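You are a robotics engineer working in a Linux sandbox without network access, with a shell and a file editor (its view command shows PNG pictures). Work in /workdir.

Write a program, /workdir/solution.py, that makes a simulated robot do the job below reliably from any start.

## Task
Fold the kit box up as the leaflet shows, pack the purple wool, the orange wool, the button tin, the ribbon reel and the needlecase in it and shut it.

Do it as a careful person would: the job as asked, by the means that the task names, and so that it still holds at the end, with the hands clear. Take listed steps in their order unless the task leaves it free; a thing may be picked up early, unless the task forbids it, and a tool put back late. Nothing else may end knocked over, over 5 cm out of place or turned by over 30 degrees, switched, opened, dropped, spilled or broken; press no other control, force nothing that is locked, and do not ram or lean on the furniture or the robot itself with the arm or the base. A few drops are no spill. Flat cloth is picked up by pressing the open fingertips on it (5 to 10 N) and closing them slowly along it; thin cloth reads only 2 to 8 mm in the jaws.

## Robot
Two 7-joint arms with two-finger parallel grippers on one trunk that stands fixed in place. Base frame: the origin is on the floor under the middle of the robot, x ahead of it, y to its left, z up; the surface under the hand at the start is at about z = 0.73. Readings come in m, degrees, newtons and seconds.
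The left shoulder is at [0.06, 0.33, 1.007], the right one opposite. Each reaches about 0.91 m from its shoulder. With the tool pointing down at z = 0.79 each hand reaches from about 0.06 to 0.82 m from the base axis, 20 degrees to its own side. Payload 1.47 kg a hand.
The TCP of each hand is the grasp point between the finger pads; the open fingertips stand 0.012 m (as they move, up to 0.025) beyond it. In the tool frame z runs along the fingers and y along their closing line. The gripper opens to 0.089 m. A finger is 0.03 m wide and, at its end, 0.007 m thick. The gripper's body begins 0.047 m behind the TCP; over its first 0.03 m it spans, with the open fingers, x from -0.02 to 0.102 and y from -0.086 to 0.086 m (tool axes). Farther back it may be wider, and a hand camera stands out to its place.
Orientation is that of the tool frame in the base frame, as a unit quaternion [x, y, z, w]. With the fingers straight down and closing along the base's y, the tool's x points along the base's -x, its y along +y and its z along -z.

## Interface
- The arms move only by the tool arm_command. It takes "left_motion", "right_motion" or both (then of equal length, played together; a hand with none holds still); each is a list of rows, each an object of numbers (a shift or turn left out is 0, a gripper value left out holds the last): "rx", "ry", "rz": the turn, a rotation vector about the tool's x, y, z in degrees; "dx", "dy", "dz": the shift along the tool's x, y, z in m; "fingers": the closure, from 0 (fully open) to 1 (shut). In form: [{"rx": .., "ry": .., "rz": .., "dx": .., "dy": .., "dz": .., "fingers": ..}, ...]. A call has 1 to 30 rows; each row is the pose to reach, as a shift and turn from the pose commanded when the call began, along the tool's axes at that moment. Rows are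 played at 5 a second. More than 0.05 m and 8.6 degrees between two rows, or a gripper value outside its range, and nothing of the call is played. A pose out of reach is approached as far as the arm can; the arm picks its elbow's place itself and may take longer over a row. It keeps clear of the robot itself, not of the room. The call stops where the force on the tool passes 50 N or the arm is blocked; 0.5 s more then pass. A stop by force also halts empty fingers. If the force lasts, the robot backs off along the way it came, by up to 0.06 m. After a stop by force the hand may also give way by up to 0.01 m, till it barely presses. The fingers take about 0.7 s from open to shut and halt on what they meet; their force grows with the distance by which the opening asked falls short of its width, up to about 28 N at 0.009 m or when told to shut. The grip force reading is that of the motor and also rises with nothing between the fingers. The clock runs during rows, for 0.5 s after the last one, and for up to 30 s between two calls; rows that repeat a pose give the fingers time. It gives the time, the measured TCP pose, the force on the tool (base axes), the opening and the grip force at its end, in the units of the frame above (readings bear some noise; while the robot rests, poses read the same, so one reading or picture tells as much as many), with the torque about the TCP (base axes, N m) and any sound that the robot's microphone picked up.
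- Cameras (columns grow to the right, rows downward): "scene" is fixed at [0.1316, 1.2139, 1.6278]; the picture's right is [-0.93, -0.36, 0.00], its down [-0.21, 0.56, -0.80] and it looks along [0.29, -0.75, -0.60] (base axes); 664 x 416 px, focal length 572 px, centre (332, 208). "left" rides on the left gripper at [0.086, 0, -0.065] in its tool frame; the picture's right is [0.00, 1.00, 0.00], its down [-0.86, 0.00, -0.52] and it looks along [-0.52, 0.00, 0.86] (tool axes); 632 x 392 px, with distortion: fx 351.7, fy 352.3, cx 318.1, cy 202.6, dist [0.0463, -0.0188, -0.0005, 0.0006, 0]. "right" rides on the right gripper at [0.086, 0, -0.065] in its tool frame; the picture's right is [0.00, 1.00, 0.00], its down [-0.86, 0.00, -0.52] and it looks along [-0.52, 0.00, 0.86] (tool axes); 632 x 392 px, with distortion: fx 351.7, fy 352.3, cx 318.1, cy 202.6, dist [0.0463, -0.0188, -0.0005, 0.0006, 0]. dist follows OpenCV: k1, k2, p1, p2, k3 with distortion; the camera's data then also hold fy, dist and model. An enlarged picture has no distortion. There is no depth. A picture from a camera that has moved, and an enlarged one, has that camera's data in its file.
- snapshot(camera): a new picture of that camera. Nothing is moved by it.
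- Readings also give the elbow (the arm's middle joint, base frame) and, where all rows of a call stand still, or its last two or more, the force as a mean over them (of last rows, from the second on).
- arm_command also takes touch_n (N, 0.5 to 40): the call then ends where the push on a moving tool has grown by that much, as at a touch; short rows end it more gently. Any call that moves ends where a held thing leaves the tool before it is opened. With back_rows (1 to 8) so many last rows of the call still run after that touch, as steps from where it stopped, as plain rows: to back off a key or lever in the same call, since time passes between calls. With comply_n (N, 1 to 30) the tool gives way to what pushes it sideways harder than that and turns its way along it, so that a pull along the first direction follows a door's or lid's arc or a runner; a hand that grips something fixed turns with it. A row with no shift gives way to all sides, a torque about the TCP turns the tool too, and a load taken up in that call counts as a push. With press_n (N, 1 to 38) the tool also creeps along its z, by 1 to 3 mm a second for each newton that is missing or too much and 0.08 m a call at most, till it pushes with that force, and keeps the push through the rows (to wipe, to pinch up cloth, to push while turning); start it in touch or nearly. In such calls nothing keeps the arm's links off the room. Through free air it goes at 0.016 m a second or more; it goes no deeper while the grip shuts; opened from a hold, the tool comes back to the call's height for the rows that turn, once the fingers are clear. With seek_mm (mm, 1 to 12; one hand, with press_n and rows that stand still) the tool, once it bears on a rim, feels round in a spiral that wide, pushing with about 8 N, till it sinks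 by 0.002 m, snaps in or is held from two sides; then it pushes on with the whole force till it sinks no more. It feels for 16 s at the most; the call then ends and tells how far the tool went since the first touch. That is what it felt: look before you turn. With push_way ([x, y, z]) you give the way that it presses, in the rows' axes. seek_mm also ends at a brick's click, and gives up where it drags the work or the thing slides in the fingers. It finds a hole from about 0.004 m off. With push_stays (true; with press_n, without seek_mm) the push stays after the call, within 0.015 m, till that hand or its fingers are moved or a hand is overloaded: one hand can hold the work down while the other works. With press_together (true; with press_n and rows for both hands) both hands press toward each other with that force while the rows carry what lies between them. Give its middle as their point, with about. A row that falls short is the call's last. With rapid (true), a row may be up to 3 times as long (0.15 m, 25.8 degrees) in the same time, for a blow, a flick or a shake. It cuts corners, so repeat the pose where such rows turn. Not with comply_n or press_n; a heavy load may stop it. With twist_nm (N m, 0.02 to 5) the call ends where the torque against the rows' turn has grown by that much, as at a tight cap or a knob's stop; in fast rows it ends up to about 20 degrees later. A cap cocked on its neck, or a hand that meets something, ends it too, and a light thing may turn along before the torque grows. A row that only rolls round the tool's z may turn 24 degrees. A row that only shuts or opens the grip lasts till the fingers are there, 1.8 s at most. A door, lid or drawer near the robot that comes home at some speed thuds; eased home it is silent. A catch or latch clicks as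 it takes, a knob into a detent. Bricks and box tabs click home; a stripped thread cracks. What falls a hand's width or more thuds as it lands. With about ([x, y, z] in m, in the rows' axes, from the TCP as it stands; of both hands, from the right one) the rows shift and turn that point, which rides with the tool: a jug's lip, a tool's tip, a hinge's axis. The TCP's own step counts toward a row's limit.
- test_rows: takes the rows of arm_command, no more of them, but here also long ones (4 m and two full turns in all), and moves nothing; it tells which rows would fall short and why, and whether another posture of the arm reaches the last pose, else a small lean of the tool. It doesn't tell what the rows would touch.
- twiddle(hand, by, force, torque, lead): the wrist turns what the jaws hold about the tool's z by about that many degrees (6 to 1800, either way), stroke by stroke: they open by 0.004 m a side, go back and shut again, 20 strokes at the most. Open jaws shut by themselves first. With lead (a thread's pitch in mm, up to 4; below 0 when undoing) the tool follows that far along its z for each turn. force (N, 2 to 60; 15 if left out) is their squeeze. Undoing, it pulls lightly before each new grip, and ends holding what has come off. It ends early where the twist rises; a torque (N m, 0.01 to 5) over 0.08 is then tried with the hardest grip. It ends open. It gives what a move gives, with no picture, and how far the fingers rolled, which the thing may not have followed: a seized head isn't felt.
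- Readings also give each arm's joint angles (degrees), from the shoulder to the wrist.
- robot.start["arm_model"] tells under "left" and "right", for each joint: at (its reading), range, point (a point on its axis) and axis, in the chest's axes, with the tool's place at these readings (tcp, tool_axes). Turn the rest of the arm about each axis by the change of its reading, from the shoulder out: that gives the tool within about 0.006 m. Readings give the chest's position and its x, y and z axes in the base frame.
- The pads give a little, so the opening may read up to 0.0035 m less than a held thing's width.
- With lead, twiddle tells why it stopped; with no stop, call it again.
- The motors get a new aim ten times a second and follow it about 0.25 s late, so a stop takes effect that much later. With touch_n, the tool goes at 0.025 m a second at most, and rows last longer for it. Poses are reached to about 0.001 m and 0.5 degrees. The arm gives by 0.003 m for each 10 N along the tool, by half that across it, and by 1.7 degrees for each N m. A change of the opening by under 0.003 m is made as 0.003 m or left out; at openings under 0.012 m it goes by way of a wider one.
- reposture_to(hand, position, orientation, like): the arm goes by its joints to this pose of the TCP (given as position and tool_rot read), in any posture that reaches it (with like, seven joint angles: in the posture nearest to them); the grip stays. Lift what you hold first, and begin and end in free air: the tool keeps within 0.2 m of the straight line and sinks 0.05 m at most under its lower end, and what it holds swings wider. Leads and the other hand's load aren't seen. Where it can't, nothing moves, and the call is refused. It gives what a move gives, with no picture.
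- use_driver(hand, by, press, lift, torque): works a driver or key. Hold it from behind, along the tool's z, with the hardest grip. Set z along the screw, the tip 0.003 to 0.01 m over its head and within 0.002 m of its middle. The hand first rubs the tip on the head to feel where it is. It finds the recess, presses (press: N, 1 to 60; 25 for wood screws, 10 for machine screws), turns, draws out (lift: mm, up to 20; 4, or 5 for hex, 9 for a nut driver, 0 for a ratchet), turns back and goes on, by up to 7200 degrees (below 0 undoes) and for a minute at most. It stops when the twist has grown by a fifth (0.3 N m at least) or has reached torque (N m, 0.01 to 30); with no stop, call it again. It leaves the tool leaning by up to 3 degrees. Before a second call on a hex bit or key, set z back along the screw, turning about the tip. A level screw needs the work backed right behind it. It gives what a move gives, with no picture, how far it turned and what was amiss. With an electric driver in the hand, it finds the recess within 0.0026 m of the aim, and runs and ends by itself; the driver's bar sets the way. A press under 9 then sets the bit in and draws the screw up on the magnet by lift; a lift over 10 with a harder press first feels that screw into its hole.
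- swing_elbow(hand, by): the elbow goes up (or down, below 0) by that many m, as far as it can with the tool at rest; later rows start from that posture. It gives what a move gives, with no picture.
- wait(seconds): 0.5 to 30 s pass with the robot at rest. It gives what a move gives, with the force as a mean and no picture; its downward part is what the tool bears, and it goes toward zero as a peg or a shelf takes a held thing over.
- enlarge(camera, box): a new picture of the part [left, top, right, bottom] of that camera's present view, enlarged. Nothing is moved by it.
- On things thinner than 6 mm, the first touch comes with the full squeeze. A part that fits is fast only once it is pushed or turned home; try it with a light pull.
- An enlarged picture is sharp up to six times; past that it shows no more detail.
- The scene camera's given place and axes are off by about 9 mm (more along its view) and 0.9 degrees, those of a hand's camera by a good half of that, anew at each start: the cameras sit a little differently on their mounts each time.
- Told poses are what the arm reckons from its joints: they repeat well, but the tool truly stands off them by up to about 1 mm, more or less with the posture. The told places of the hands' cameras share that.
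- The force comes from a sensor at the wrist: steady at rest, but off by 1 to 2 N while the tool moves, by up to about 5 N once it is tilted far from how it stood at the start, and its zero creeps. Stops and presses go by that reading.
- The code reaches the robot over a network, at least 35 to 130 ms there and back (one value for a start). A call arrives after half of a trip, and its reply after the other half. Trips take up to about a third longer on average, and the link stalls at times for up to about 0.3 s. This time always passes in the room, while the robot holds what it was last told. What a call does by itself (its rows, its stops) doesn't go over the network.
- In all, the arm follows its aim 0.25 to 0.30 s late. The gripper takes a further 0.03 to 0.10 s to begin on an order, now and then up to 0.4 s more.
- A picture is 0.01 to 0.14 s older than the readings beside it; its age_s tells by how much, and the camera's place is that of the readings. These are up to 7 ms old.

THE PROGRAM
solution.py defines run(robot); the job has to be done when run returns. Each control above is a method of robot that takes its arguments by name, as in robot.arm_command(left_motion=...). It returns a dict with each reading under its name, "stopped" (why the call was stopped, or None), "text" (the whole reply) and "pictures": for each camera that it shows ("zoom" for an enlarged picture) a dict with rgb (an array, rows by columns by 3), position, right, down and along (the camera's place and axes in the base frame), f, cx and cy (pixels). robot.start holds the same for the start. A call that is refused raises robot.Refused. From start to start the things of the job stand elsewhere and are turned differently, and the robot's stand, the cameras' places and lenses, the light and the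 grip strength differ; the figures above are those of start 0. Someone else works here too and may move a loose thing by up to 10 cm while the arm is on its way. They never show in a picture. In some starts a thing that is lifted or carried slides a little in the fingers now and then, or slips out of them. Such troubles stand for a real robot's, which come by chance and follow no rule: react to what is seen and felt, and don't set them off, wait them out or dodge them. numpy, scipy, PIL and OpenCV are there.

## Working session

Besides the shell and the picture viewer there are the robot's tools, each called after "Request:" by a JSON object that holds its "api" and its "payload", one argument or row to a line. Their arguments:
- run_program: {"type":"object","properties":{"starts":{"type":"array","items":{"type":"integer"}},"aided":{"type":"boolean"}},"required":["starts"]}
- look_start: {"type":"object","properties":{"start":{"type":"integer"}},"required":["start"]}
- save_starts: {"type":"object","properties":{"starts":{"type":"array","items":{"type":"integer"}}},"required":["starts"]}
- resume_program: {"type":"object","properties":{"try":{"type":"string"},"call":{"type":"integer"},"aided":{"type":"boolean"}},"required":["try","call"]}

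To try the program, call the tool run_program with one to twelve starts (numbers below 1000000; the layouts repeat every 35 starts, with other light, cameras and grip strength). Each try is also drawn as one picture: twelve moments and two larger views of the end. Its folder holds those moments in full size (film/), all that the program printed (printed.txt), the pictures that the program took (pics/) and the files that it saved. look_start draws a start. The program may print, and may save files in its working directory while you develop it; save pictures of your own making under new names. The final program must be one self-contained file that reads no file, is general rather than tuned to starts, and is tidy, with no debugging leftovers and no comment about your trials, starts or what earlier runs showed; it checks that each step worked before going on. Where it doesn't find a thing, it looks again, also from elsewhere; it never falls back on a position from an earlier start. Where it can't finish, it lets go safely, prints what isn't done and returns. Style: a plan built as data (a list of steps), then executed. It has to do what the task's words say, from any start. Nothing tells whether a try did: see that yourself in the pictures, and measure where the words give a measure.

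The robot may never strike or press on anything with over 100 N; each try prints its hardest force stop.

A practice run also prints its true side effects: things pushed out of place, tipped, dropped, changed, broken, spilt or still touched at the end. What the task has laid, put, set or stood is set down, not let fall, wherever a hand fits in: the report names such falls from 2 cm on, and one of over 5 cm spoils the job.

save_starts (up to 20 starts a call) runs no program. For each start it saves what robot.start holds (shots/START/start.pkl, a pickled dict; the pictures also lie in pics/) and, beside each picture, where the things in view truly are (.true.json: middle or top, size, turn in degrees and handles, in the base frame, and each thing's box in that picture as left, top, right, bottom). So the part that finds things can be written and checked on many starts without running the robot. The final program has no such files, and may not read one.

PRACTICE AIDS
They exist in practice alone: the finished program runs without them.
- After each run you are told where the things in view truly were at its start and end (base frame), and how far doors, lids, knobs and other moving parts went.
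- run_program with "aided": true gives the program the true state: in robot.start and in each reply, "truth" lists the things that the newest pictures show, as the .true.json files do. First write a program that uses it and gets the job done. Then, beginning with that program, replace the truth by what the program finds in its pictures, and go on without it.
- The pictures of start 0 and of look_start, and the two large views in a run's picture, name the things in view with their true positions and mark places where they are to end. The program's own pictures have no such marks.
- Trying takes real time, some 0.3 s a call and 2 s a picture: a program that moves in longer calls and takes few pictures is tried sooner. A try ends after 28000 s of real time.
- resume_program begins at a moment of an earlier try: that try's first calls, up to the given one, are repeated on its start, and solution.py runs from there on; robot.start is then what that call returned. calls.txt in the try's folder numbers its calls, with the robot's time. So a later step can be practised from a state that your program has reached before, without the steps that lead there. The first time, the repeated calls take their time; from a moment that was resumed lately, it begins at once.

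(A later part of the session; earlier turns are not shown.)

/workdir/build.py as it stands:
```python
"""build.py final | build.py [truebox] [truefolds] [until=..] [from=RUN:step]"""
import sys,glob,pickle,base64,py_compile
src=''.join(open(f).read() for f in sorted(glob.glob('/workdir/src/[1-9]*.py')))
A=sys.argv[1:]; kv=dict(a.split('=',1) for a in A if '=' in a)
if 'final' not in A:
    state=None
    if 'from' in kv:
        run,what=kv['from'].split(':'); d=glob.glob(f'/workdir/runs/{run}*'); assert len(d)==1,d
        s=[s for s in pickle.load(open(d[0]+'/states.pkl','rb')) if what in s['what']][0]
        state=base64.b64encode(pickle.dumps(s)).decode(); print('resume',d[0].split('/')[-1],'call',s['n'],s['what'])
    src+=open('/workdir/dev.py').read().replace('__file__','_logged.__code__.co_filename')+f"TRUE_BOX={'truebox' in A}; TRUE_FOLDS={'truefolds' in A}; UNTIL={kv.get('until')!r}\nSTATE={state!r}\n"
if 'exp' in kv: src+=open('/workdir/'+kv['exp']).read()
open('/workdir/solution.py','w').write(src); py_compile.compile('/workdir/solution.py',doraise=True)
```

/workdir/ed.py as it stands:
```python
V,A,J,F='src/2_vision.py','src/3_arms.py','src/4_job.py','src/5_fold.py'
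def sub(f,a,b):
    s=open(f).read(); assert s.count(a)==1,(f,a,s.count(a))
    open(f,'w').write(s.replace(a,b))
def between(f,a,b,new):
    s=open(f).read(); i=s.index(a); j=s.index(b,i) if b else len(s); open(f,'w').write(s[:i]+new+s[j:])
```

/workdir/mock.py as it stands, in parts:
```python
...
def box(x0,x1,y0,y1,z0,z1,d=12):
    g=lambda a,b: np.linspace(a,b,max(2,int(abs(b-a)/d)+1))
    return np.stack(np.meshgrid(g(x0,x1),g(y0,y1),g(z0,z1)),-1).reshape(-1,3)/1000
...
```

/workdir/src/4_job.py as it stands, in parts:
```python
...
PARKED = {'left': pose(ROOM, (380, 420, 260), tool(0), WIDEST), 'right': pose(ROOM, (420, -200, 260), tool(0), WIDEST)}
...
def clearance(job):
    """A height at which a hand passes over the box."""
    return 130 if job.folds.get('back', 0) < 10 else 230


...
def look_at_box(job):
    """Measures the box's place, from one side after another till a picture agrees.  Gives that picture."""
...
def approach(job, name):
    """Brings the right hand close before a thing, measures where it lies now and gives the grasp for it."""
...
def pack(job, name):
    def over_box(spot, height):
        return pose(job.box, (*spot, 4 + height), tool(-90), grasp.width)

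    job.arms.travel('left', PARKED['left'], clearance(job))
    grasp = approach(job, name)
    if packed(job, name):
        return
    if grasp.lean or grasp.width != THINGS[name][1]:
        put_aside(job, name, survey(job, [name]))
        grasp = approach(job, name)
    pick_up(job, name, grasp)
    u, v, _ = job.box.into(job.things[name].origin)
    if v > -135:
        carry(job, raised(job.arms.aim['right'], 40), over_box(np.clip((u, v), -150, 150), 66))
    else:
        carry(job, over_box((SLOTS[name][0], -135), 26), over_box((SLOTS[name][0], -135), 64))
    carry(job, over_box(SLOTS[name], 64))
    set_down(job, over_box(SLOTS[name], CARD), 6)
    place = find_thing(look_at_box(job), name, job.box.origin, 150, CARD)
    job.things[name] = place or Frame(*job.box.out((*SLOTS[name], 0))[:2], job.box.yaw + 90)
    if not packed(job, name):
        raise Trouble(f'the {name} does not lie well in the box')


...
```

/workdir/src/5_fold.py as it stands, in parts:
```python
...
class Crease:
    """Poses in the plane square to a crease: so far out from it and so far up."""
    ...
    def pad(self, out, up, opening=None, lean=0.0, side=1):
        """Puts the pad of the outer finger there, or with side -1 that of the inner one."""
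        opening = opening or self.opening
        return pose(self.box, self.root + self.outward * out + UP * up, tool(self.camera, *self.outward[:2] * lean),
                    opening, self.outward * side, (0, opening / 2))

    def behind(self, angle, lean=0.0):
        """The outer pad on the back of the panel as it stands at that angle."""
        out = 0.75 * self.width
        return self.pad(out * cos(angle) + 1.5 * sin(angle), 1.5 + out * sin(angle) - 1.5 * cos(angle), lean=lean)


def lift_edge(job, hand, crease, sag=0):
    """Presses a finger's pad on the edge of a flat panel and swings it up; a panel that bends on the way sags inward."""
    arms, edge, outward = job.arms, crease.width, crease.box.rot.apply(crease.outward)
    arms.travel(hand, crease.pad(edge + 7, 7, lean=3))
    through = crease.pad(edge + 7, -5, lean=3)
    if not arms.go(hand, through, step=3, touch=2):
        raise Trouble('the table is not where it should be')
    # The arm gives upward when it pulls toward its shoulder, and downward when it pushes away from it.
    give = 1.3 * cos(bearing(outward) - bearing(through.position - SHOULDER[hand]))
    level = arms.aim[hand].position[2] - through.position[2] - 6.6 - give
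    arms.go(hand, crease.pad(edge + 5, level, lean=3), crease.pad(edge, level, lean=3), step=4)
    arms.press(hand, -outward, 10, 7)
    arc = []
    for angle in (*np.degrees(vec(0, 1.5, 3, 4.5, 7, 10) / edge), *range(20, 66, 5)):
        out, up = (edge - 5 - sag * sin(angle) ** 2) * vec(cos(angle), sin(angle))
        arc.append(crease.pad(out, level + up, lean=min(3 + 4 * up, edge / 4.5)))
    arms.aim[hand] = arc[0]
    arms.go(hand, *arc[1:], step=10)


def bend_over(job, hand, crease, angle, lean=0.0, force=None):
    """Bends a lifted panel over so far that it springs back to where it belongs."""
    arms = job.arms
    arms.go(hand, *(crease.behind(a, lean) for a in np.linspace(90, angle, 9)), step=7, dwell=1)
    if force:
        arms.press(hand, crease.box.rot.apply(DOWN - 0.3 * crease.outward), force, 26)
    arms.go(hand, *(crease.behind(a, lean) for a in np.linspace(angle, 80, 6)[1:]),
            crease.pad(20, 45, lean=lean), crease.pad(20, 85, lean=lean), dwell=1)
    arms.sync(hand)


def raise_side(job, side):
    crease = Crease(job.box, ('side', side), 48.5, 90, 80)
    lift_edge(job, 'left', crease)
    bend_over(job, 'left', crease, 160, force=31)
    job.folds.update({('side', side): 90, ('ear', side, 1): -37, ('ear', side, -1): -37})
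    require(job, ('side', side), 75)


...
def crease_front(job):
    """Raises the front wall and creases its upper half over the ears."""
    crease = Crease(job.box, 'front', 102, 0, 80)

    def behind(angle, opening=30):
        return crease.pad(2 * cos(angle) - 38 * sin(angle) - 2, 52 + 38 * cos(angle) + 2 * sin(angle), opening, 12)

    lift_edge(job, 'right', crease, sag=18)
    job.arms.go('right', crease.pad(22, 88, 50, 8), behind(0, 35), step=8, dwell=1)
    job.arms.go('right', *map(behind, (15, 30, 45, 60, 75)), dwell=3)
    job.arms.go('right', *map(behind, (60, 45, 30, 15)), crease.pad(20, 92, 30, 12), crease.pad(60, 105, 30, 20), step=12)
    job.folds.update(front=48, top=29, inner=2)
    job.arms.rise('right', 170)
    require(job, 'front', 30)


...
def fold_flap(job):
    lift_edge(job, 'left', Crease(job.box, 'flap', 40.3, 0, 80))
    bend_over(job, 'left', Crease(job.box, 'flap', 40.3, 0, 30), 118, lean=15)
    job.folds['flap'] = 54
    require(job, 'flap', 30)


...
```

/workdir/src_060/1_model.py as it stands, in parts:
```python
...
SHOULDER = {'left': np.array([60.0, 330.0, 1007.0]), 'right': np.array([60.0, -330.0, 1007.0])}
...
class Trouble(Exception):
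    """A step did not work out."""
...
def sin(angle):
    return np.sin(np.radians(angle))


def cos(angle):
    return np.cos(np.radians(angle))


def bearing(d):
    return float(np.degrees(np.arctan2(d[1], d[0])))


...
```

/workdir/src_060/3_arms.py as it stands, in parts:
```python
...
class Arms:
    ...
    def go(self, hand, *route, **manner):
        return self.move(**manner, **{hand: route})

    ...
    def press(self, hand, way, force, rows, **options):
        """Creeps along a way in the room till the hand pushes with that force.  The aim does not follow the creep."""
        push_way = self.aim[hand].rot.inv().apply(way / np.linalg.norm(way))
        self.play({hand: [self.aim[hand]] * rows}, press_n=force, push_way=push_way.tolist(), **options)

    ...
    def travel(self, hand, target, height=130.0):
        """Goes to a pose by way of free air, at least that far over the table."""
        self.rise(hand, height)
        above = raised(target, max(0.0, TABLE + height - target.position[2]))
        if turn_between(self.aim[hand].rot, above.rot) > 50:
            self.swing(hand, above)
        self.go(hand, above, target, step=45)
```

```bash
cd /workdir && f(){ grep -v ">>" runs/066_start$1/detail.txt | awk -v a=$2 -v b=$3 '{n=substr($1,2)+0} n>=a && n<=b' | cut -c1-130 | grep -v "travel\|look"; }; f 14 148 160; f 14 170 182;  echo; f 26 152 162; f 26 175 184; echo; f 23 99 110; grep "KIT" runs/066_start23/detail.txt | cut -c1-140 | tail -12;  f 23 326 337
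```

```text
#150 288.1 lift_edge:959<crease_front:1015 L(-1 -1 31) w79.9 STOP row 4 (right hand): the force on the tool changed by as much as 
#151 289.4 lift_edge:964<crease_front:1015 L(-1 -1 30) R(-1 -3 2) w80.7
#152 291.9 press:496<lift_edge:965 L(-1 -1 30) R(-2 -9 3) w82.4
#153 296.5 lift_edge:971<crease_front:1015 L(-1 -0 31) R(-0 -3 -0) w81.5 inn=13 top=64 fro=25
#154 298.1 crease_front:1016 L(-1 -0 31) R(-1 -1 -1) w35.1 fro=11 inn=1 top=30
#155 300.4 crease_front:1017 L(-1 -0 31) R(-1 -0 -1) w30.5
#156 303.3 crease_front:1018 L(-1 0 30) R(-1 -0 -1) w30.5
#157 304.3 rise:504<crease_front:1020 L(-1 -0 30) R(-2 -0 -1) w30.5
#174 331.3 lift_edge:959<crease_front:1015 L(-1 -1 31) w79.9 fro=9 STOP row 4 (right hand): the force on the tool changed by as mu
#175 332.6 lift_edge:964<crease_front:1015 L(-1 -1 31) R(-1 -0 -1) w79.9
#176 334.6 press:496<lift_edge:965 L(-1 -1 31) R(-1 -2 0) w80.7 top=39 inn=4
#177 338.7 lift_edge:971<crease_front:1015 L(-1 -1 31) R(-2 -2 -1) w80.5 top=46 fro=58
#178 340.4 crease_front:1016 L(-1 -1 31) R(-1 -1 0) w35.1 inn=6 fro=76
#179 342.6 crease_front:1017 L(-0 -0 31) R(-2 -4 6) w30.5 inn=9 top=60 fro=88 e+-=89 e--=89
#180 345.4 crease_front:1018 L(-1 -0 31) R(-2 -0 -1) w30.5 inn=2 top=31 fro=45 e+-=87
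#181 346.5 rise:504<crease_front:1020 L(-1 -1 30) R(-2 -0 -1) w30.5 e--=87

#154 284.1 lift_edge:959<crease_front:1015 L(-1 0 31) w80.8 STOP row 4 (right hand): the force on the tool changed by as much as 
#155 285.2 lift_edge:964<crease_front:1015 L(-1 0 31) R(-0 -2 2) w81.6
#156 287.2 press:496<lift_edge:965 L(-1 0 31) R(-2 -8 3) w83.2
#157 291.2 lift_edge:971<crease_front:1015 L(-1 1 31) w80.8 top=13
#158 292.8 crease_front:1016 L(-1 1 31) w34.8
#159 295.0 crease_front:1017 L(-1 1 31) w30.0
#160 297.8 crease_front:1018 L(-1 1 32) w30.0
#161 299.6 rise:504<crease_front:1020 L(-1 1 31) w30.0
#178 326.6 lift_edge:959<crease_front:1015 L(-2 1 31) w80.4 STOP row 4 (right hand): the force on the tool changed by as much as 
#179 327.7 lift_edge:964<crease_front:1015 L(-2 1 31) R(1 -1 1) w80.8
#180 329.7 press:496<lift_edge:965 L(-2 1 31) R(-1 -8 4) w82.8
#181 333.7 lift_edge:971<crease_front:1015 L(-2 1 31) R(-0 -4 2) w81.6 inn=11 top=38 fro=45
#182 335.3 crease_front:1016 L(-2 1 31) R(-0 -1 -1) w36.0 inn=6 top=27 fro=77 e--=88
#183 337.5 crease_front:1017 L(-2 1 31) R(1 -2 3) w31.2 inn=13 top=60 fro=91 e+-=92 e--=92
#184 341.1 crease_front:1018 L(-2 1 31) w30.8 inn=2 top=28 fro=46 e+-=87

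#101 184.4 lift_edge:959<raise_side:987 w80.9 R(-2 -0 35) STOP row 4 (left hand): the force on the tool changed by as much as w
#102 185.6 lift_edge:964<raise_side:987 L(-1 -0 2) w81.2 R(-2 0 34)
#103 187.6 press:496<lift_edge:965 L(-8 -2 3) w83.5 R(-2 0 35)
#104 191.1 lift_edge:971<raise_side:987 w80.9 R(-1 1 34) s-=4
#105 194.3 bend_over:977<raise_side:988 L(-11 0 5) w80.9 R(2 3 35)
#106 200.1 press:496<bend_over:979 L(-21 2 22) w84.1 R(6 4 34)
#107 202.5 bend_over:980<raise_side:988 w80.3 R(-1 -0 36)
#212 404.2 lock_front:1042 L(-1 -0 32) R(3 2 -8) w9.3 KIT[466 166 3 y-2 t1]
#213 405.7 lock_front:1042 L(-0 -0 30) w12.5 inn=102 top=77 KIT[466 166 1 y-2 t0]
#222 420.5 press:496<unpin:607 L(1 0 5) w0.0 KIT[463 166 1 y-2 t0]
#254 486.6 press:496<pin:599 R(-1 -3 23) w0.0 KIT[464 169 1 y-2 t0]
#289 556.0 press:496<unpin:607 R(3 3 12) w0.0 KIT[461 164 1 y-2 t0]
#295 565.6 press:496<pin:599 R(-1 -1 20) w0.0 KIT[463 165 1 y-2 t0]
#302 582.4 raise_back:1081 L(1 3 -10) w3.2 R(1 -1 26) e-+=90 bac=90 lid=3 KIT[465 163 3 y-4 t1]
#303 584.6 raise_back:1082 L(-2 -3 -8) w3.2 R(-0 0 24) e-+=87 lid=-4 bac=54 KIT[463 165 1 y-2 t0]
#308 595.4 press:496<unpin:607 R(2 2 6) w0.0 KIT[461 164 1 y-2 t0]
#312 604.0 swing:512<travel:523 R(1 1 -1) lid=-1 e-+=86 bac=36 KIT[515 106 1 y2 t0]
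#334 639.5 carry:733<pack:827 w42.0 KIT[503 129 1 y-9 t0] PUR[413 31 73 y88 t1]
#353 672.7 carry:733<pack:827 w42.0 KIT[502 131 1 y-9 t0] PUR[412 31 73 y89 t0]
#326 625.4 fingers:491<set_down:743 R(1 1 -1) w63.2
#327 626.7 rise:504<set_down:745 R(1 1 -1) w63.2
#330 629.4 pick_up:723<pack:822 w70.8
#331 632.2 pick_up:724<pack:822 w70.8
#332 634.0 fingers:491<pick_up:726 w42.0
#333 635.2 carry:733<pick_up:729 w42.0 PUR[679 -260 35 y-138 t0]
#334 639.5 carry:733<pack:827 w42.0 KIT[503 129 1 y-9 t0] PUR[413 31 73 y88 t1]
#335 641.1 carry:733<pack:828 w42.0 PUR[-87 -4 73 y88 t1]
#336 642.8 set_down:740<pack:829 w42.0 PUR[-87 -4 60 y88 t1] STOP row 5 (right hand): the force on the tool changed by as much as 
```

```bash
cd /workdir && grep -v ">>" runs/066_start23/detail.txt | awk '{n=substr($1,2)+0} n>=305 && n<=316' | cut -c1-130; grep -n "^31[0-3]\|^ *31[0-3]" runs/066_start23/calls.txt | cut -c1-260; python3 - <<'E'
from ed import *
between(F,"def lift_edge(","def bend_over(",'''def lift_edge(job, hand, crease, way):
    """Presses a finger's pad on the edge of a flat panel and lifts it along a way of (out, up, lean)."""
    arms, edge, outward = job.arms, crease.width, crease.box.rot.apply(crease.outward)
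    arms.travel(hand, crease.pad(edge + 7, 7, lean=3))
    through = crease.pad(edge + 7, -5, lean=3)
    if not arms.go(hand, through, step=3, touch=2):
        raise Trouble('the table is not where it should be')
    table = arms.aim[hand].position[2] - through.position[2] - 5
    # The arm gives upward when it pulls toward its shoulder, and downward when it pushes away from it.
    level = table - 2.2 - 0.7 * cos(bearing(outward) - bearing(through.position - SHOULDER[hand]))
    arms.go(hand, *(crease.pad(edge + out, up, lean=3) for out, up in (
        (6, table + 0.3), (-1, table + 0.3), (-1, table + 0.3), (-1.5, level))), step=4)
    arms.press(hand, -outward, 10, 7)
    arms.aim[hand] = crease.pad(edge - 5, level, lean=3)
    arms.go(hand, *(crease.pad(out, level + up, lean=lean) for out, up, lean in way), step=10)


def arc(crease):
    """The way of a stiff panel's edge, with the finger kept pressing on it."""
    return [((crease.width - 5) * cos(angle), (crease.width - 5) * sin(angle), min(3 + angle, 10))
            for angle in (2, 4.5, 8, 12, 16, *range(20, 66, 5))]


''')
sub(F,"    lift_edge(job, 'right', crease, sag=18)\n    job.arms.go('right', crease.pad(22, 88, 50, 8), behind(0, 35), step=8, dwell=1)\n",
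'''    lift_edge(job, 'right', crease, [(97, 1.5, 8), (97, 3, 14), (97, 4.5, 21), (96.7, 7, 29), (96.5, 10, 37), (95, 18, 45),
                                     (90, 28, 45), (80, 36, 45), (68, 44, 45), (55, 53, 45), (42, 63, 40), (30, 73, 30)])
    job.arms.go('right', crease.pad(16, 84, 50, 15), behind(0, 35), step=8, dwell=1)
''')
s=open(F).read()
s=s.replace("lift_edge(job, 'left', crease)","lift_edge(job, 'left', crease, arc(crease))")
s=s.replace("    lift_edge(job, 'left', Crease(job.box, 'flap', 40.3, 0, 80))\n","    crease = Crease(job.box, 'flap', 40.3, 0, 80)\n    lift_edge(job, 'left', crease, arc(crease))\n")
open(F,'w').write(s)
sub(J,"    job.arms.travel('left', PARKED['left'], clearance(job))\n    grasp = approach(job, name)\n","    job.arms.travel('left', PARKED['left'], clearance(job))\n    look_at_box(job)\n    grasp = approach(job, name)\n")
E
python3 mock2.py 0 "raise the front"; python3 build.py from=066_start26:"raise the front" until="back ear"
```

```text
#305 590.9 swing:512<travel:523 R(0 1 25)
#306 592.1 travel:524<look_at_box:579 w88.7 R(0 1 24)
#307 592.1 look:438<look_at_box:580
#308 595.4 press:496<unpin:607 R(2 2 6) w0.0 KIT[461 164 1 y-2 t0]
#309 596.8 rise:504<take_hold:622 w0.0
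#310 599.0 swing:512<travel:523
#311 600.2 travel:524<pack:815 w88.7
#312 604.0 swing:512<travel:523 R(1 1 -1) lid=-1 e-+=86 bac=36 KIT[515 106 1 y2 t0]
#313 605.4 travel:524<approach:704 R(1 1 -0) w88.4
#314 605.4 look:438<approach:705
#315 607.6 rise:504<travel:520 R(1 1 -0) w88.4
#316 609.6 travel:524<survey:652 w88.4
310:310 599.0 s reposture_to
311:311 600.2 s arm_command
312:312 604.0 s reposture_to
313:313 605.4 s arm_command
raise the front wall   t= 148 gap   38 | l reach 369 j4  47 low  31 | r reach 536 j7  38 low  27
resume 066_start26 call 151 raise the front wall
```

```bash
cd /workdir && ls && wc -l src/* && cat src/3_arms*
```

```text
__pycache__
build.py
dev.py
e1.py
e2.py
e3.py
ed.py
geo.py
last.sh
lay.py
lg.sh
lib0.py
lib1.py
lib2.py
mk.sh
mock.py
mock2.py
mont.py
pics
rect.py
runs
scan.py
shots
solution.py
src
src_060
start0
tr.sh
vt.py
vt2.py
x.py
  141 src/1_model.py
  217 src/2_vision.py
  166 src/3_arms.py
  407 src/4_job.py
  269 src/5_fold.py
 1200 total


# ---------------------------------------------------------------- moving

Pose = namedtuple('Pose', 'position rot opening')
ROOM = Frame(0, 0, 0)
DOWN = -UP
WIDEST = 88.5
EASY_STRETCH = 630


def tool(camera, lean_u=0.0, lean_v=0.0):
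    """The tool pointing down, with its camera on the side of that bearing and its top leaning toward +u and +v."""
    return Rotation.from_rotvec([-lean_v, lean_u, 0], degrees=True) * spin(camera) * Rotation.from_quat([1, 0, 0, 0])


def reaching(camera, lean):
    """The tool pointing down and out along the camera's bearing."""
    return tool(camera, -lean * cos(camera), -lean * sin(camera))


def pose(frame, point, rot, opening=0.0, way=UP, out=(0, 0)):
    """Brings the fingertips to a point: their middle, or the place that lies by out (tool x, y) toward way."""
    offset = np.sign(np.round(rot.inv().apply(vec(*way))[:2], 3)) * out
    beyond = np.sqrt(55 ** 2 - (opening / 2 - 9) ** 2) - 30
    return Pose(frame.out(point - rot.apply([*offset, beyond])), frame.rot * rot, opening)


def view(frame, spot, rot, distance, opening=WIDEST):
    """Puts the hand's camera that far from a spot, with the spot a little above the middle of its picture."""
    eye = distance * vec(-sin(25), 0, cos(25)) + (86, 0, -65)
    return Pose(frame.out(vec(*spot, 0) - rot.apply(eye)), frame.rot * rot, opening)


def raised(start, height):
    return start._replace(position=start.position + UP * height)


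def turn_between(first, second):
    return np.degrees((first.inv() * second).magnitude())


def stretch(hand, target):
    """How far the arm has to reach out to its wrist."""
    along = target.rot.apply(UP)
    wrist = target.position - 247 * along - SHOULDER[hand]
    return np.hypot(np.linalg.norm(np.cross(wrist, along)) - 76, wrist @ along)


class Arms:
    """Moves the hands through poses given in the room, and keeps the newest readings."""

    def __init__(self, robot):
        self.robot, self.reply, self.aim = robot, robot.start, {}
        self.mounts = {hand: np.zeros(6) for hand in HANDS}
        for hand in HANDS:
            self.aim[hand] = self.measured(hand)._replace(opening=min(self.opening(hand), WIDEST))

    def call(self, control, **arguments):
        try:
            return getattr(self.robot, control)(**arguments)
        except self.robot.Refused as refusal:
            raise Trouble(f'the robot refused: {refusal}') from refusal

    def measured(self, hand):
        return Pose(vec(*self.reply[hand + '_position']) * 1000, Rotation.from_quat(self.reply[hand + '_tool_rot']),
                    self.opening(hand))

    def opening(self, hand):
        return self.reply[hand + '_opening'] * 1000

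    def force(self, hand):
        return vec(*self.reply.get(hand + '_mean force', self.reply[hand + '_contact_force']))

    def sync(self, hand):
        """Takes the measured pose for the commanded one, as it is in free air and after a stop."""
        self.aim[hand] = self.measured(hand)._replace(opening=self.aim[hand].opening)

    def look(self, hand):
        return Shot(self.call('snapshot', camera=hand)['pictures'][hand], self.mounts[hand])

    def row(self, hand, target):
        start = self.aim[hand]
        shift = start.rot.inv().apply(target.position - start.position) / 1000
        turn = (start.rot.inv() * target.rot).as_rotvec(degrees=True)
        closure = max(0.0, 1 - (target.opening + 0.4) / 88.9) if target.opening > 0 else 1.0
        return dict(zip(('dx', 'dy', 'dz', 'rx', 'ry', 'rz', 'fingers'), map(float, (*shift, *turn, closure))))

    def play(self, paths, **options):
        """Plays one pose a row.  Gives whether the move ended at a touch."""
        done, total = 0, min(map(len, paths.values()))
        while done < total:
            self.reply = self.call('arm_command', **options, **{
                hand + '_motion': [self.row(hand, target) for target in path[done:done + 30]]
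                for hand, path in paths.items()})
            stopped = self.reply['stopped']
            played = re.search(r'row (\d+)', stopped or '')
            done = min(done + (int(played.group(1)) if played else 30), total)
            for hand, path in paths.items():
                self.aim[hand] = path[done - 1]
                if stopped or 'out of reach' in self.reply['text']:
                    self.sync(hand)
            if 'out of reach' in self.reply['text']:
                raise Trouble('a pose is out of reach')
            if stopped and 'left the tool' in stopped:
                self.move(**{hand: [path[done - 1]] for hand, path in paths.items()})
            elif stopped and 'touch_n' in options:
                return True
            elif stopped:
                raise Trouble(stopped)
        return False

    def move(self, step=30.0, turn=8.0, dwell=0, touch=None, **routes):
        """Takes the named hands through their lists of poses together, in rows of at most step and turn."""
        paths = {hand: [self.aim[hand]] for hand in routes}
        for targets in zip(*routes.values()):
            legs = [(paths[hand], paths[hand][-1], target) for hand, target in zip(routes, targets)]
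            count = max(int(np.ceil(need - 1e-6)) for _, a, b in legs for need in (
                1, np.linalg.norm(b.position - a.position) / step, turn_between(a.rot, b.rot) / turn,
                abs(b.opening - a.opening) / 30))
            for path, a, b in legs:
                path += [Pose(a.position + (b.position - a.position) * share,
                              a.rot * Rotation.from_rotvec((a.rot.inv() * b.rot).as_rotvec() * share),
                              a.opening + (b.opening - a.opening) * share)
                         for share in np.linspace(0, 1, count + 1)[1:]]
        return self.play({hand: path[1:] + path[-1:] * dwell for hand, path in paths.items()},
                         **({'touch_n': touch} if touch else {}))

    def go(self, hand, *route, **manner):
        return self.move(**manner, **{hand: route})

    def fingers(self, hand, opening, dwell=2):
        self.go(hand, self.aim[hand]._replace(opening=opening), dwell=dwell)

    def press(self, hand, way, force, rows, **options):
        """Creeps along a way in the room till the hand pushes with that force.  The aim does not follow the creep."""
        push_way = self.aim[hand].rot.inv().apply(way / np.linalg.norm(way))
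        self.play({hand: [self.aim[hand]] * rows}, press_n=force, push_way=push_way.tolist(), **options)

    def rise(self, hand, height):
        """Goes up till the TCP is at least that far over the table, drawing in if the arm is stretched."""
        target = raised(self.aim[hand], TABLE + height - self.aim[hand].position[2])
        if target.position[2] > self.aim[hand].position[2] + 1:
            inward = (SHOULDER[hand] - target.position) * (1, 1, 0)
            inward *= 1.2 * max(0.0, stretch(hand, target) - EASY_STRETCH) / np.linalg.norm(inward)
            self.go(hand, target._replace(position=target.position + inward), step=45, dwell=1)
            self.sync(hand)

    def swing(self, hand, target):
        """Goes to a pose by the joints, ending with the elbow up.  Where no way is found, nothing moves."""
        heading = bearing(target.position - SHOULDER[hand]) * (1 if hand == 'right' else -1)
        for height in (0, 80):
            with suppress(Trouble):
                self.reply = self.call('reposture_to', hand=hand, orientation=target.rot.as_quat().tolist(),
                                       position=(raised(target, height).position / 1000).tolist(),
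                                       like=[heading, 20, 0, 85, 0, 60, 0])
                break
        self.sync(hand)

    def travel(self, hand, target, height=130.0):
        """Goes to a pose by way of free air, at least that far over the table."""
        self.rise(hand, height)
        above = raised(target, max(0.0, TABLE + height - target.position[2]))
        if turn_between(self.aim[hand].rot, above.rot) > 50:
            self.swing(hand, above)
        self.go(hand, above, target, step=45)
```

Request:
{"api": "resume_program", "payload": {
  "try": "066_start26",
  "call": 151,
  "aided": true
}}

```text
start 26: the program ran to its end; ended at 347 s after 38 calls; force stops 0; side effects: kit box is still touched; picture: runs/067_start26/film.png
truly, at the start (base frame, m): kit box middle [0.583, 0.168, 0.731], turned 15.0 degrees; purple wool middle [0.57, -0.182, 0.739], turned -170.0 degrees; kit box inside top [0.583, 0.17, 0.733], turned 15.0 degrees; orange wool middle [0.484, -0.071, 0.739], turned -67.0 degrees; button tin middle [0.798, -0.015, 0.739], turned 92.0 degrees; ribbon reel middle [0.706, -0.042, 0.738], turned 151.0 degrees; needlecase middle [0.801, -0.105, 0.738], turned -151.0 degrees; kit box left back ear middle [0.44, 0.233, 0.731], turned to 0.0 degrees (shut 90.0, open 0.0); kit box back wall middle [0.556, 0.266, 0.731], turned to -0.0 degrees (shut 90.0, open 0.0); kit box left side middle [0.466, 0.136, 0.731], turned to 0.0 degrees (shut 90.0, open 0.0); kit box left lid wing middle [0.423, 0.332, 0.731], turned to 0.0 degrees (shut 90.0, open 0.0); kit box lid middle [0.531, 0.359, 0.731], turned to 0.0 degrees (shut 90.0, open 0.0); kit box left front ear middle [0.493, 0.037, 0.731], turned to -0.0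 degrees (shut 90.0, open 0.0); kit box right back ear middle [0.673, 0.297, 0.731], turned to 0.0 degrees (shut 90.0, open 0.0); kit box front wall middle [0.61, 0.071, 0.731], turned to -0.0 degrees (shut 90.0, open 0.0); kit box lid flap middle [0.507, 0.447, 0.731], turned to 0.0 degrees (shut 90.0, open 0.0)
truly, at the end (base frame, m): kit box middle [0.481, 0.167, 0.731], turned -4.0 degrees; purple wool middle [0.57, -0.182, 0.739], turned -170.0 degrees; kit box inside top [0.481, 0.168, 0.733], turned -4.0 degrees; orange wool middle [0.428, -0.108, 0.739], turned -67.0 degrees; button tin middle [0.798, -0.015, 0.739], turned 92.0 degrees; ribbon reel middle [0.706, -0.042, 0.738], turned 151.0 degrees; needlecase middle [0.801, -0.105, 0.738], turned -151.0 degrees; kit box back wall middle [0.488, 0.268, 0.732], turned to 0.3 degrees (shut 90.0, open 0.0); kit box right side middle [0.578, 0.16, 0.756], turned to 90.1 degrees (shut 90.0, open 0.0); kit box left side middle [0.385, 0.173, 0.756], turned to 90.1 degrees (shut 90.0, open 0.0); kit box inner wall middle [0.477, 0.097, 0.756], turned to 87.0 degrees (shut 90.0, open 0.0); kit box right back ear middle [0.602, 0.253, 0.756], turned to -42.1 degrees (shut 90.0, open 0.0); kit box left back ear middle [0.374, 0.268, 0.756], turned to -39.9 degrees (shut 90.0, open 0.0); kit box wall top middle [0.476, 0.093, 0.78], turned to 92.2 degrees (shut 90.0, open 0.0); kit box front wall middle [0.476, 0.09, 0.756], turned to 89.4 degrees (shut 90.0, open 0.0); kit box right front ear middle [0.544, 0.089, 0.756], turned to 89.6 degrees (shut 90.0, open 0.0)
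truly, parts that move: kit box left back ear turns from 90 (shut) to 0 (open) degrees: 0 at the start, -77 to 0.1 on the way, -39.9 at the end; kit box back wall turns from 90 (shut) to 0 (open) degrees: -0 at the start, -0 to 0.6 on the way, 0.3 at the end; kit box left side turns from 90 (shut) to 0 (open) degrees: 0 at the start, 0 to 160.5 on the way, 90.1 at the end; kit box left lid wing turns from 90 (shut) to 0 (open) degrees: 0 at the start, 0 to 0 on the way, 0 at the end; kit box lid turns from 90 (shut) to 0 (open) degrees: 0 at the start, -0.3 to 0 on the way, -0.3 at the end; kit box left front ear turns from 90 (shut) to 0 (open) degrees: -0 at the start, -77.1 to 151.2 on the way, 89.6 at the end; kit box right back ear turns from 90 (shut) to 0 (open) degrees: 0 at the start, -78.9 to 0.6 on the way, -42.1 at the end; kit box front wall turns from 90 (shut) to 0 (open) degrees: -0 at the start, -0 to 90.6 on the way, 89.4 at the end
```

```bash
cd /workdir && cat src/1_model* src/2_vision*
```

```text
"""Folds the kit box, packs the five things into it and shuts it.

Lengths are in mm and angles in degrees.  The box frame has its origin on the table under the
middle of the box's base; u runs along the front wall, v from the front wall to the lid, z up.
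"""
import re
from collections import namedtuple
from contextlib import suppress

import cv2
import numpy as np
from scipy.optimize import least_squares
from scipy.spatial.transform import Rotation

TABLE = 730.0
CARD = 3.0
HANDS = ('left', 'right')
SHOULDER = {'left': np.array([60.0, 330.0, 1007.0]), 'right': np.array([60.0, -330.0, 1007.0])}
UP = np.array([0.0, 0.0, 1.0])


class Trouble(Exception):
    """A step did not work out."""


def vec(*values):
    return np.array(values, float)


def sin(angle):
    return np.sin(np.radians(angle))


def cos(angle):
    return np.cos(np.radians(angle))


def bearing(d):
    return float(np.degrees(np.arctan2(d[1], d[0])))


def wrap(angle, span=360.0):
    return (angle + span / 2) % span - span / 2


def spin(angle):
    return Rotation.from_euler('z', angle, degrees=True)


class Frame:
    """A place and a heading on the table."""

    def __init__(self, x, y, yaw):
        self.origin, self.yaw, self.rot = vec(x, y, TABLE), float(yaw), spin(yaw)

    def out(self, local):
        return self.origin + self.rot.apply(np.array(local, float))

    def into(self, world):
        return self.rot.inv().apply(world - self.origin)

    def toward(self, other, share):
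        x, y, _ = self.origin + (other.origin - self.origin) * share
        return Frame(x, y, self.yaw + (other.yaw - self.yaw) * share)

    def near(self, other, reach, turn):
        return np.linalg.norm(self.origin - other.origin) < reach and abs(wrap(self.yaw - other.yaw)) < turn


# ---------------------------------------------------------------- the box and the things

def both_sides(half):
    return half + [(-u, v) for u, v in half[::-1]]


# name: (parent, point on the crease, way out from the crease, outline on the flat blank)
PANELS = {
    'base': (None, (0, 0), (0, 0), both_sides([(96.5, -76.5), (96.5, 76.5)])),
    'front': ('base', (0, -76.5), (0, -1), both_sides([(98, -76.5), (98, -125.7)])),
    'top': ('front', (0, -125.7), (0, -1), both_sides([(93.3, -125.7), (93.3, -132.4)])),
    'inner': ('top', (0, -132.4), (0, -1), both_sides(
        [(93.3, -132.4), (91, -179.4), (70.5, -179.4), (69.5, -182.6), (36.5, -182.6)])),
    'back': ('base', (0, 76.5), (0, 1), both_sides([(98, 76.5), (98, 125.6)])),
    'lid': ('back', (0, 125.6), (0, 1), both_sides([(92, 125.6), (92, 268.7)])),
    'flap': ('lid', (0, 268.7), (0, 1), both_sides([(86.5, 268.7), (75.5, 307.5)])),
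}
SIDE = [(96.5, -73.3), (145, -73.3), (145, 73.3), (96.5, 73.3)]
WING = [(92, 130.5), (100, 132.4), (107, 137.4), (116, 147.4), (124, 159.4), (132.7, 175.4), (132.7, 244.8),
        (92, 260.8)]
EAR = {1: [(99.5, 73.3), (143.3, 73.3), (143.3, 108.7), (133, 129.2), (99.5, 129.2)],
       -1: [(99.5, -73.3), (143.3, -73.3), (143.3, -112), (133, -133.2), (99.5, -133.2)]}
for _side in (1, -1):
    PANELS['side', _side] = ('base', (96.5 * _side, 0), (_side, 0), np.multiply(SIDE, (_side, 1)))
    PANELS['wing', _side] = ('lid', (92 * _side, 222), (_side, 0), np.multiply(WING, (_side, 1)))
    for _end in (1, -1):
        PANELS['ear', _side, _end] = (('side', _side), (120 * _side, 73.3 * _end), (0, _end),
                                      np.multiply(EAR[_end], (_side, 1)))


def layout(frame, folds):
    """For each panel the matrix that takes its points on the flat blank to the room, creases standing at folds."""
    places = {'base': np.column_stack([frame.rot.as_matrix(), frame.origin])}
    for name, (parent, crease, (a, b), _) in PANELS.items():
        if parent:
            angle, pivot = folds.get(name, 0.0), vec(*crease, CARD / 2)
            cross = np.array([[0, 0, -a], [0, 0, -b], [a, b, 0]], float)
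            turn = np.eye(3) + sin(angle) * cross + (1 - cos(angle)) * cross @ cross
            places[name] = places[parent] @ np.block([[turn, (pivot - turn @ pivot)[:, None]], [vec(0, 0, 0, 1)]])
    return places


def put(place, points):
    return points @ place[:, :3].T + place[:, 3]


def face(name, height):
    corners = np.array(PANELS[name][3], float)
    return np.column_stack([corners, np.full(len(corners), height)])


def solid(name):
    return np.vstack([face(name, 0), face(name, CARD)])


# name: (length, width, height, height of what is seen from above, hue, least strength of colour, area seen)
THINGS = {
    'purple wool': (62, 42, 18, 11, 52, 0.45, 1650),
    'orange wool': (62, 42, 18, 11, -57, 0.7, 1650),
    'button tin': (47, 47, 18, 18, None, None, None),
    'ribbon reel': (50, 50, 17, 17, 180, 0.25, 1500),
    'needlecase': (80, 22, 16, 9, 0, 0.35, 1800),
}


def footprint(name, place):
    """Points that fill a thing's outline on the table."""
    length, width = THINGS[name][:2]
    a, b = np.meshgrid(np.linspace(-1, 1, 13), np.linspace(-1, 1, 9))
    if length == width:
        a, b = a * np.sqrt(1 - b * b / 2), b * np.sqrt(1 - a * a / 2)
    return place.out(np.column_stack([a.ravel() * length / 2, b.ravel() * width / 2, 0 * a.ravel()]))


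# ---------------------------------------------------------------- seeing

class Shot:
    """A hand camera's picture without distortion; mount is that camera's shift and turn off its told place."""

    def __init__(self, picture, mount):
        self.lens = np.array([[picture['f'], 0, picture['cx']],
                              [0, picture.get('fy', picture['f']), picture['cy']], [0, 0, 1]], float)
        rgb = np.asarray(picture['rgb'], np.float32)
        self.rgb = cv2.undistort(rgb, self.lens, np.array(picture.get('dist', [0] * 5), float))
        self.position = np.array(picture['position']) * 1000
        self.axes = np.array([picture['right'], picture['down'], picture['along']], float).T
        self.mount = mount
        grey = self.rgb.mean(2)
        self.lit = cv2.erode(np.uint8(grey > 0.4 * np.median(grey)), np.ones((3, 3))).astype(np.float32)
        self.light = np.log(grey + 6)
        logs = np.log(self.rgb + 6)
        self.warmth = logs[..., 0] - logs[..., 2]
        self.cardness = self.warmth + 0.3 * self.light
        tint = logs[..., [0, 2]] - logs[..., 1:2]
        self.tint = tint - np.median(tint[self.lit > 0], 0)

    def project(self, points):
        axes = self.axes @ Rotation.from_rotvec(self.mount[3:], degrees=True).as_matrix()
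        seen = (points - self.position - self.axes @ self.mount[:3]) @ axes @ self.lens.T
        return seen[..., :2] / np.maximum(seen[..., 2:], 1.0)


def sample(image, pixels):
    pixels = pixels.astype(np.float32)
    return cv2.remap(image, pixels[..., 0], pixels[..., 1], cv2.INTER_LINEAR)


def grid(middle, half, pitch, height):
    """Points of a level square; columns run along x and rows along y."""
    steps = np.arange(-half, half + pitch / 2, pitch)
    x, y = np.meshgrid(middle[0] + steps, middle[1] + steps)
    return np.stack([x, y, np.full_like(x, TABLE + height)], -1)


def paint(shape, outlines):
    mask = np.zeros(shape, np.uint8)
    for corners in outlines:
        cv2.fillConvexPoly(mask, cv2.convexHull(np.int32(np.clip(corners, -2e4, 2e4) * 16)), 1, shift=4)
    return mask


def silhouette(shot, places):
    """For each panel: its points that lie on the box's outline in the picture, and the outline's normals there."""
    mask = paint(np.multiply(shot.lit.shape, 4),
                 [shot.project(put(places[name], solid(name))) * 4 + 1.5 for name in PANELS])
    for name in PANELS:
        points, normals = [], []
        for corners in (face(name, 0), face(name, CARD)):
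            pixels = shot.project(put(places[name], corners))
            for a, b, run in zip(corners, np.roll(corners, -1, 0), np.roll(pixels, -1, 0) - pixels):
                count = int(np.linalg.norm(b - a) / 5)
                if count >= 2 and np.linalg.norm(run) > 4:
                    points += [np.linspace(a, b, count + 2)[1:-1]] * 2
                    normals += [np.tile(vec(run[1], -run[0]) * side / np.linalg.norm(run), (count, 1))
                                for side in (1, -1)]
        if points:
            points, normals = np.vstack(points), np.vstack(normals)
            pixels = shot.project(put(places[name], points))
            covered = sample(mask, (pixels[:, None] + normals[:, None] * vec(-1, 0.6, 2, 4, 7)[:, None]) * 4 + 1.5)
            keep = (covered[:, 0] > 0) & ~covered[:, 1:].any(1)
            if keep.any():
                yield name, points[keep], pixels[keep], normals[keep]


def edges(shot, pixels, normals, reach):
    """Seeks the step from card to table along each normal; gives where it is and how high."""
    steps = np.arange(-reach - 2, reach + 2.1, 0.5)
    line = pixels[:, None] + normals[:, None] * steps[:, None]
    across = normals[:, None, ::-1] * (1, -1)
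    profile = sum(sample(shot.cardness, line + k * across) for k in (-2, -1, 0, 1, 2)) / 5
    drop = cv2.filter2D(profile, -1, vec(1, 2, 2, 1.5, 0, -1.5, -2, -2, -1)[None] / 6.5)
    lit = cv2.erode(sample(shot.lit, line), np.ones((1, 9))) > 0.99
    best = np.argmax((drop * lit * (1 - 0.4 * (steps / reach) ** 2))[:, 4:-4], 1) + 4
    before, peak, after = (drop[np.arange(len(best)), best + k] for k in (-1, 0, 1))
    nudge = np.clip((after - before) / np.maximum(2 * (2 * peak - before - after), 1e-6), -1, 1)
    return pixels + normals * (steps[best] + 0.5 * nudge)[:, None], peak * lit[np.arange(len(best)), best]


def fit(shots, frame, folds, loose=None, mounts=(), reaches=(12, 6, 3, 3)):
    """Fits the box's place to its outline in the pictures, and with it the creases in loose (name: how
    uncertain) and the given camera mounts.  Gives the place, the folds, and how much of the outline agrees
    and how much is in view."""
    loose = loose or {}
    first = 3 + len(loose)
    values = np.concatenate([frame.origin[:2], [frame.yaw], [folds.get(name, 0.0) for name in loose], *mounts])
    expected = np.concatenate([values[:first], np.zeros(6 * len(mounts))])
    spread = np.concatenate([[10, 10, 4], list(loose.values()), np.tile([4, 4, 4, 0.4, 0.4, 0.4], len(mounts))])

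    def adopt(values):
        for k, mount in enumerate(mounts):
            mount[:] = values[first + 6 * k:first + 6 * k + 6]
        return Frame(*values[:3]), {**folds, **dict(zip(loose, values[3:first]))}

    def misses(values):
        places = layout(*adopt(values))
        return np.concatenate([(values - expected) / spread] + [
            ((shot.project(put(places[name], points)) - found) * normals).sum(1)
            for shot, name, points, found, normals in matches])

    for reach in reaches:
        matches, visible = [], 0
        for shot in shots:
            parts = [(name, points, *edges(shot, pixels, normals, reach), normals)
                     for name, points, pixels, normals in silhouette(shot, layout(*adopt(values)))]
            for name, points, found, height, normals in parts:
                good = height > 0.09
                visible += np.count_nonzero(height)
                matches.append((shot, name, points[good], found[good], normals[good]))
        values = least_squares(misses, values, loss='cauchy', f_scale=reach / 5, max_nfev=15).x
    return *adopt(values), 5 * int((np.abs(misses(values)[len(values):]) < 1.2).sum()), 5 * visible


def likeliest_fold(shot, frame, folds, name, angles=range(-45, 130, 3)):
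    """The angle of one crease at which the box's outline meets most edges in the picture."""
    def score(angle):
        parts = silhouette(shot, layout(frame, {**folds, name: angle}))
        heights = [edges(shot, pixels, normals, 3)[1] for _, _, pixels, normals in parts]
        return sum(np.where(h == 0, 0, np.clip(h - 0.1, -0.1, 0.1)).sum() for h in heights)
    return float(max(angles, key=score))


def search(shot, frame, folds, reach, turns):
    """The place within reach of frame, turned by one of turns, where the box's outline fits best."""
    pitch, half, ways = 4, 400, ((1, 0), (0, 1))
    pixels = shot.project(grid(frame.origin, half + reach, pitch, 0))
    seen = cv2.erode(np.uint8(sample(shot.lit, pixels) > 0.99), np.ones((3, 3)))
    warmth = sample(cv2.blur(shot.warmth, (3, 3)), pixels)
    slopes = [np.clip(cv2.Sobel(warmth, cv2.CV_32F, *way) / 4, -0.12, 0.12) * seen for way in ways]
    eye = shot.position - frame.origin
    best = (-np.inf, frame)
    for turn in turns:
        places = layout(Frame(*frame.origin[:2], frame.yaw + turn), folds)
        solids = [put(places[name], solid(name)) - frame.origin for name in PANELS]
        cast = [eye + (points - eye) * eye[2] / np.maximum(eye[2] - points[:, 2:], 20) for points in solids]
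        mask = paint((2 * half // pitch + 1,) * 2, [(points[:, :2] + half) / pitch for points in cast])
        mask = cv2.GaussianBlur(mask.astype(np.float32), (0, 0), 1.0)
        score = sum(cv2.matchTemplate(slope, cv2.Sobel(mask, cv2.CV_32F, *way), cv2.TM_CCORR)
                    for slope, way in zip(slopes, ways))
        _, top, _, at = cv2.minMaxLoc(score)
        if top > best[0]:
            best = (top, Frame(*(frame.origin[:2] + vec(*at) * pitch - reach), frame.yaw + turn))
    return best[1]


def find_label(shot, points, pitch):
    """The tin's label: a pale disc with print on it, paler than the rim round it."""
    pixels = shot.project(points)
    light = cv2.GaussianBlur(sample(shot.light, pixels), (0, 0), 0.7 / pitch)
    seen = sample(shot.lit, pixels)

    def ring(image, radius):
        return np.array([cv2.warpAffine(image, np.array([[1, 0, -radius * cos(a) / pitch],
                                                         [0, 1, -radius * sin(a) / pitch]]), image.shape[::-1])
                         for a in range(0, 360, 20)])

    def over_label(image):
        return cv2.blur(image, (int(26 / pitch) | 1,) * 2)

    step = ring(light, 18) - np.minimum(ring(light, 22), ring(light, 25))
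    score = np.percentile(step, 20, axis=0) + 0.2 * step.mean(0)
    printed = np.sqrt(np.maximum(over_label(light * light) - over_label(light) ** 2, 0))
    colour = np.linalg.norm(over_label(sample(shot.tint, pixels)), axis=2)
    score *= (ring(seen, 26).min(0) > 0.99) & (colour < 0.3) & (printed > 0.03)
    _, top, _, (column, row) = cv2.minMaxLoc(score)
    if top < 0.13:
        return None
    peak = (score > 0.75 * top) & (np.linalg.norm(points - points[row, column], axis=2) < 6)
    return Frame(*points[peak].mean(0)[:2], 0)


def find_thing(shot, name, middle, half, floor=0.0):
    """Where a thing lies, if the picture shows it whole within half of middle; the heading is its long way."""
    length, width, _, level, hue, strength, area = THINGS[name]
    pitch = 1.0 if half < 200 else 1.5
    points = grid(middle, half, pitch, floor + level)
    if hue is None:
        return find_label(shot, points, pitch)
    pixels = shot.project(points)
    tint = sample(cv2.blur(shot.tint, (3, 3)), pixels)
    hues = np.degrees(np.arctan2(tint[..., 1], tint[..., 0]))
    mask = np.uint8((np.abs(wrap(hues - hue)) < (40 if hue == 180 else 22)) & (np.linalg.norm(tint, axis=2) > strength))
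    mask = cv2.morphologyEx(mask, cv2.MORPH_CLOSE, np.ones((3, 3)))
    blobs = cv2.findContours(mask, cv2.RETR_EXTERNAL, cv2.CHAIN_APPROX_NONE)[0]
    mask = cv2.morphologyEx(cv2.drawContours(mask, blobs, -1, 1, -1), cv2.MORPH_OPEN, np.ones((5, 5)))
    blobs = [cv2.convexHull(blob) for blob in cv2.findContours(mask, cv2.RETR_EXTERNAL, cv2.CHAIN_APPROX_NONE)[0]]
    blobs = [blob for blob in blobs if 0.6 < cv2.contourArea(blob) * pitch ** 2 / area < 1.8]
    if not blobs:
        return None
    blob = max(blobs, key=cv2.contourArea)
    rim = pixels[blob[:, 0, 1], blob[:, 0, 0]]
    if rim.min() < 3 or (rim > np.subtract(shot.lit.shape[::-1], 4)).any() or blob.min() < 1 \
            or blob.max() > len(mask) - 2:
        return None
    (column, row), (along, across), heading = cv2.minAreaRect(blob)
    if 'wool' in name:
        inside = cv2.erode(paint(mask.shape, [blob[:, 0]]), np.ones((7, 7))) > 0
        light = sample(shot.light, pixels)
        dx, dy = (cv2.Sobel(light, cv2.CV_32F, *way)[inside] for way in ((1, 0), (0, 1)))
        along, across = (np.abs(dx * cos(a) + dy * sin(a)).mean() for a in (heading, heading + 90))
    x, y = points[0, 0, :2] + vec(column, row) * pitch
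    return Frame(x, y, 0 if length == width else heading if along > across else heading + 90)


def bare_table(shot, spots, radius):
    """For each spot, whether the picture shows nothing but table within radius of it."""
    disc = np.array([(r * cos(a), r * sin(a), 0) for r in (radius, radius / 2) for a in range(0, 360, 20)])
    pixels = shot.project(spots[:, None] + disc)
    plain = np.linalg.norm(sample(cv2.blur(shot.tint, (7, 7)), pixels), axis=2) < 0.17
    return (plain & (sample(shot.lit, pixels) > 0.99)).all(1)
```

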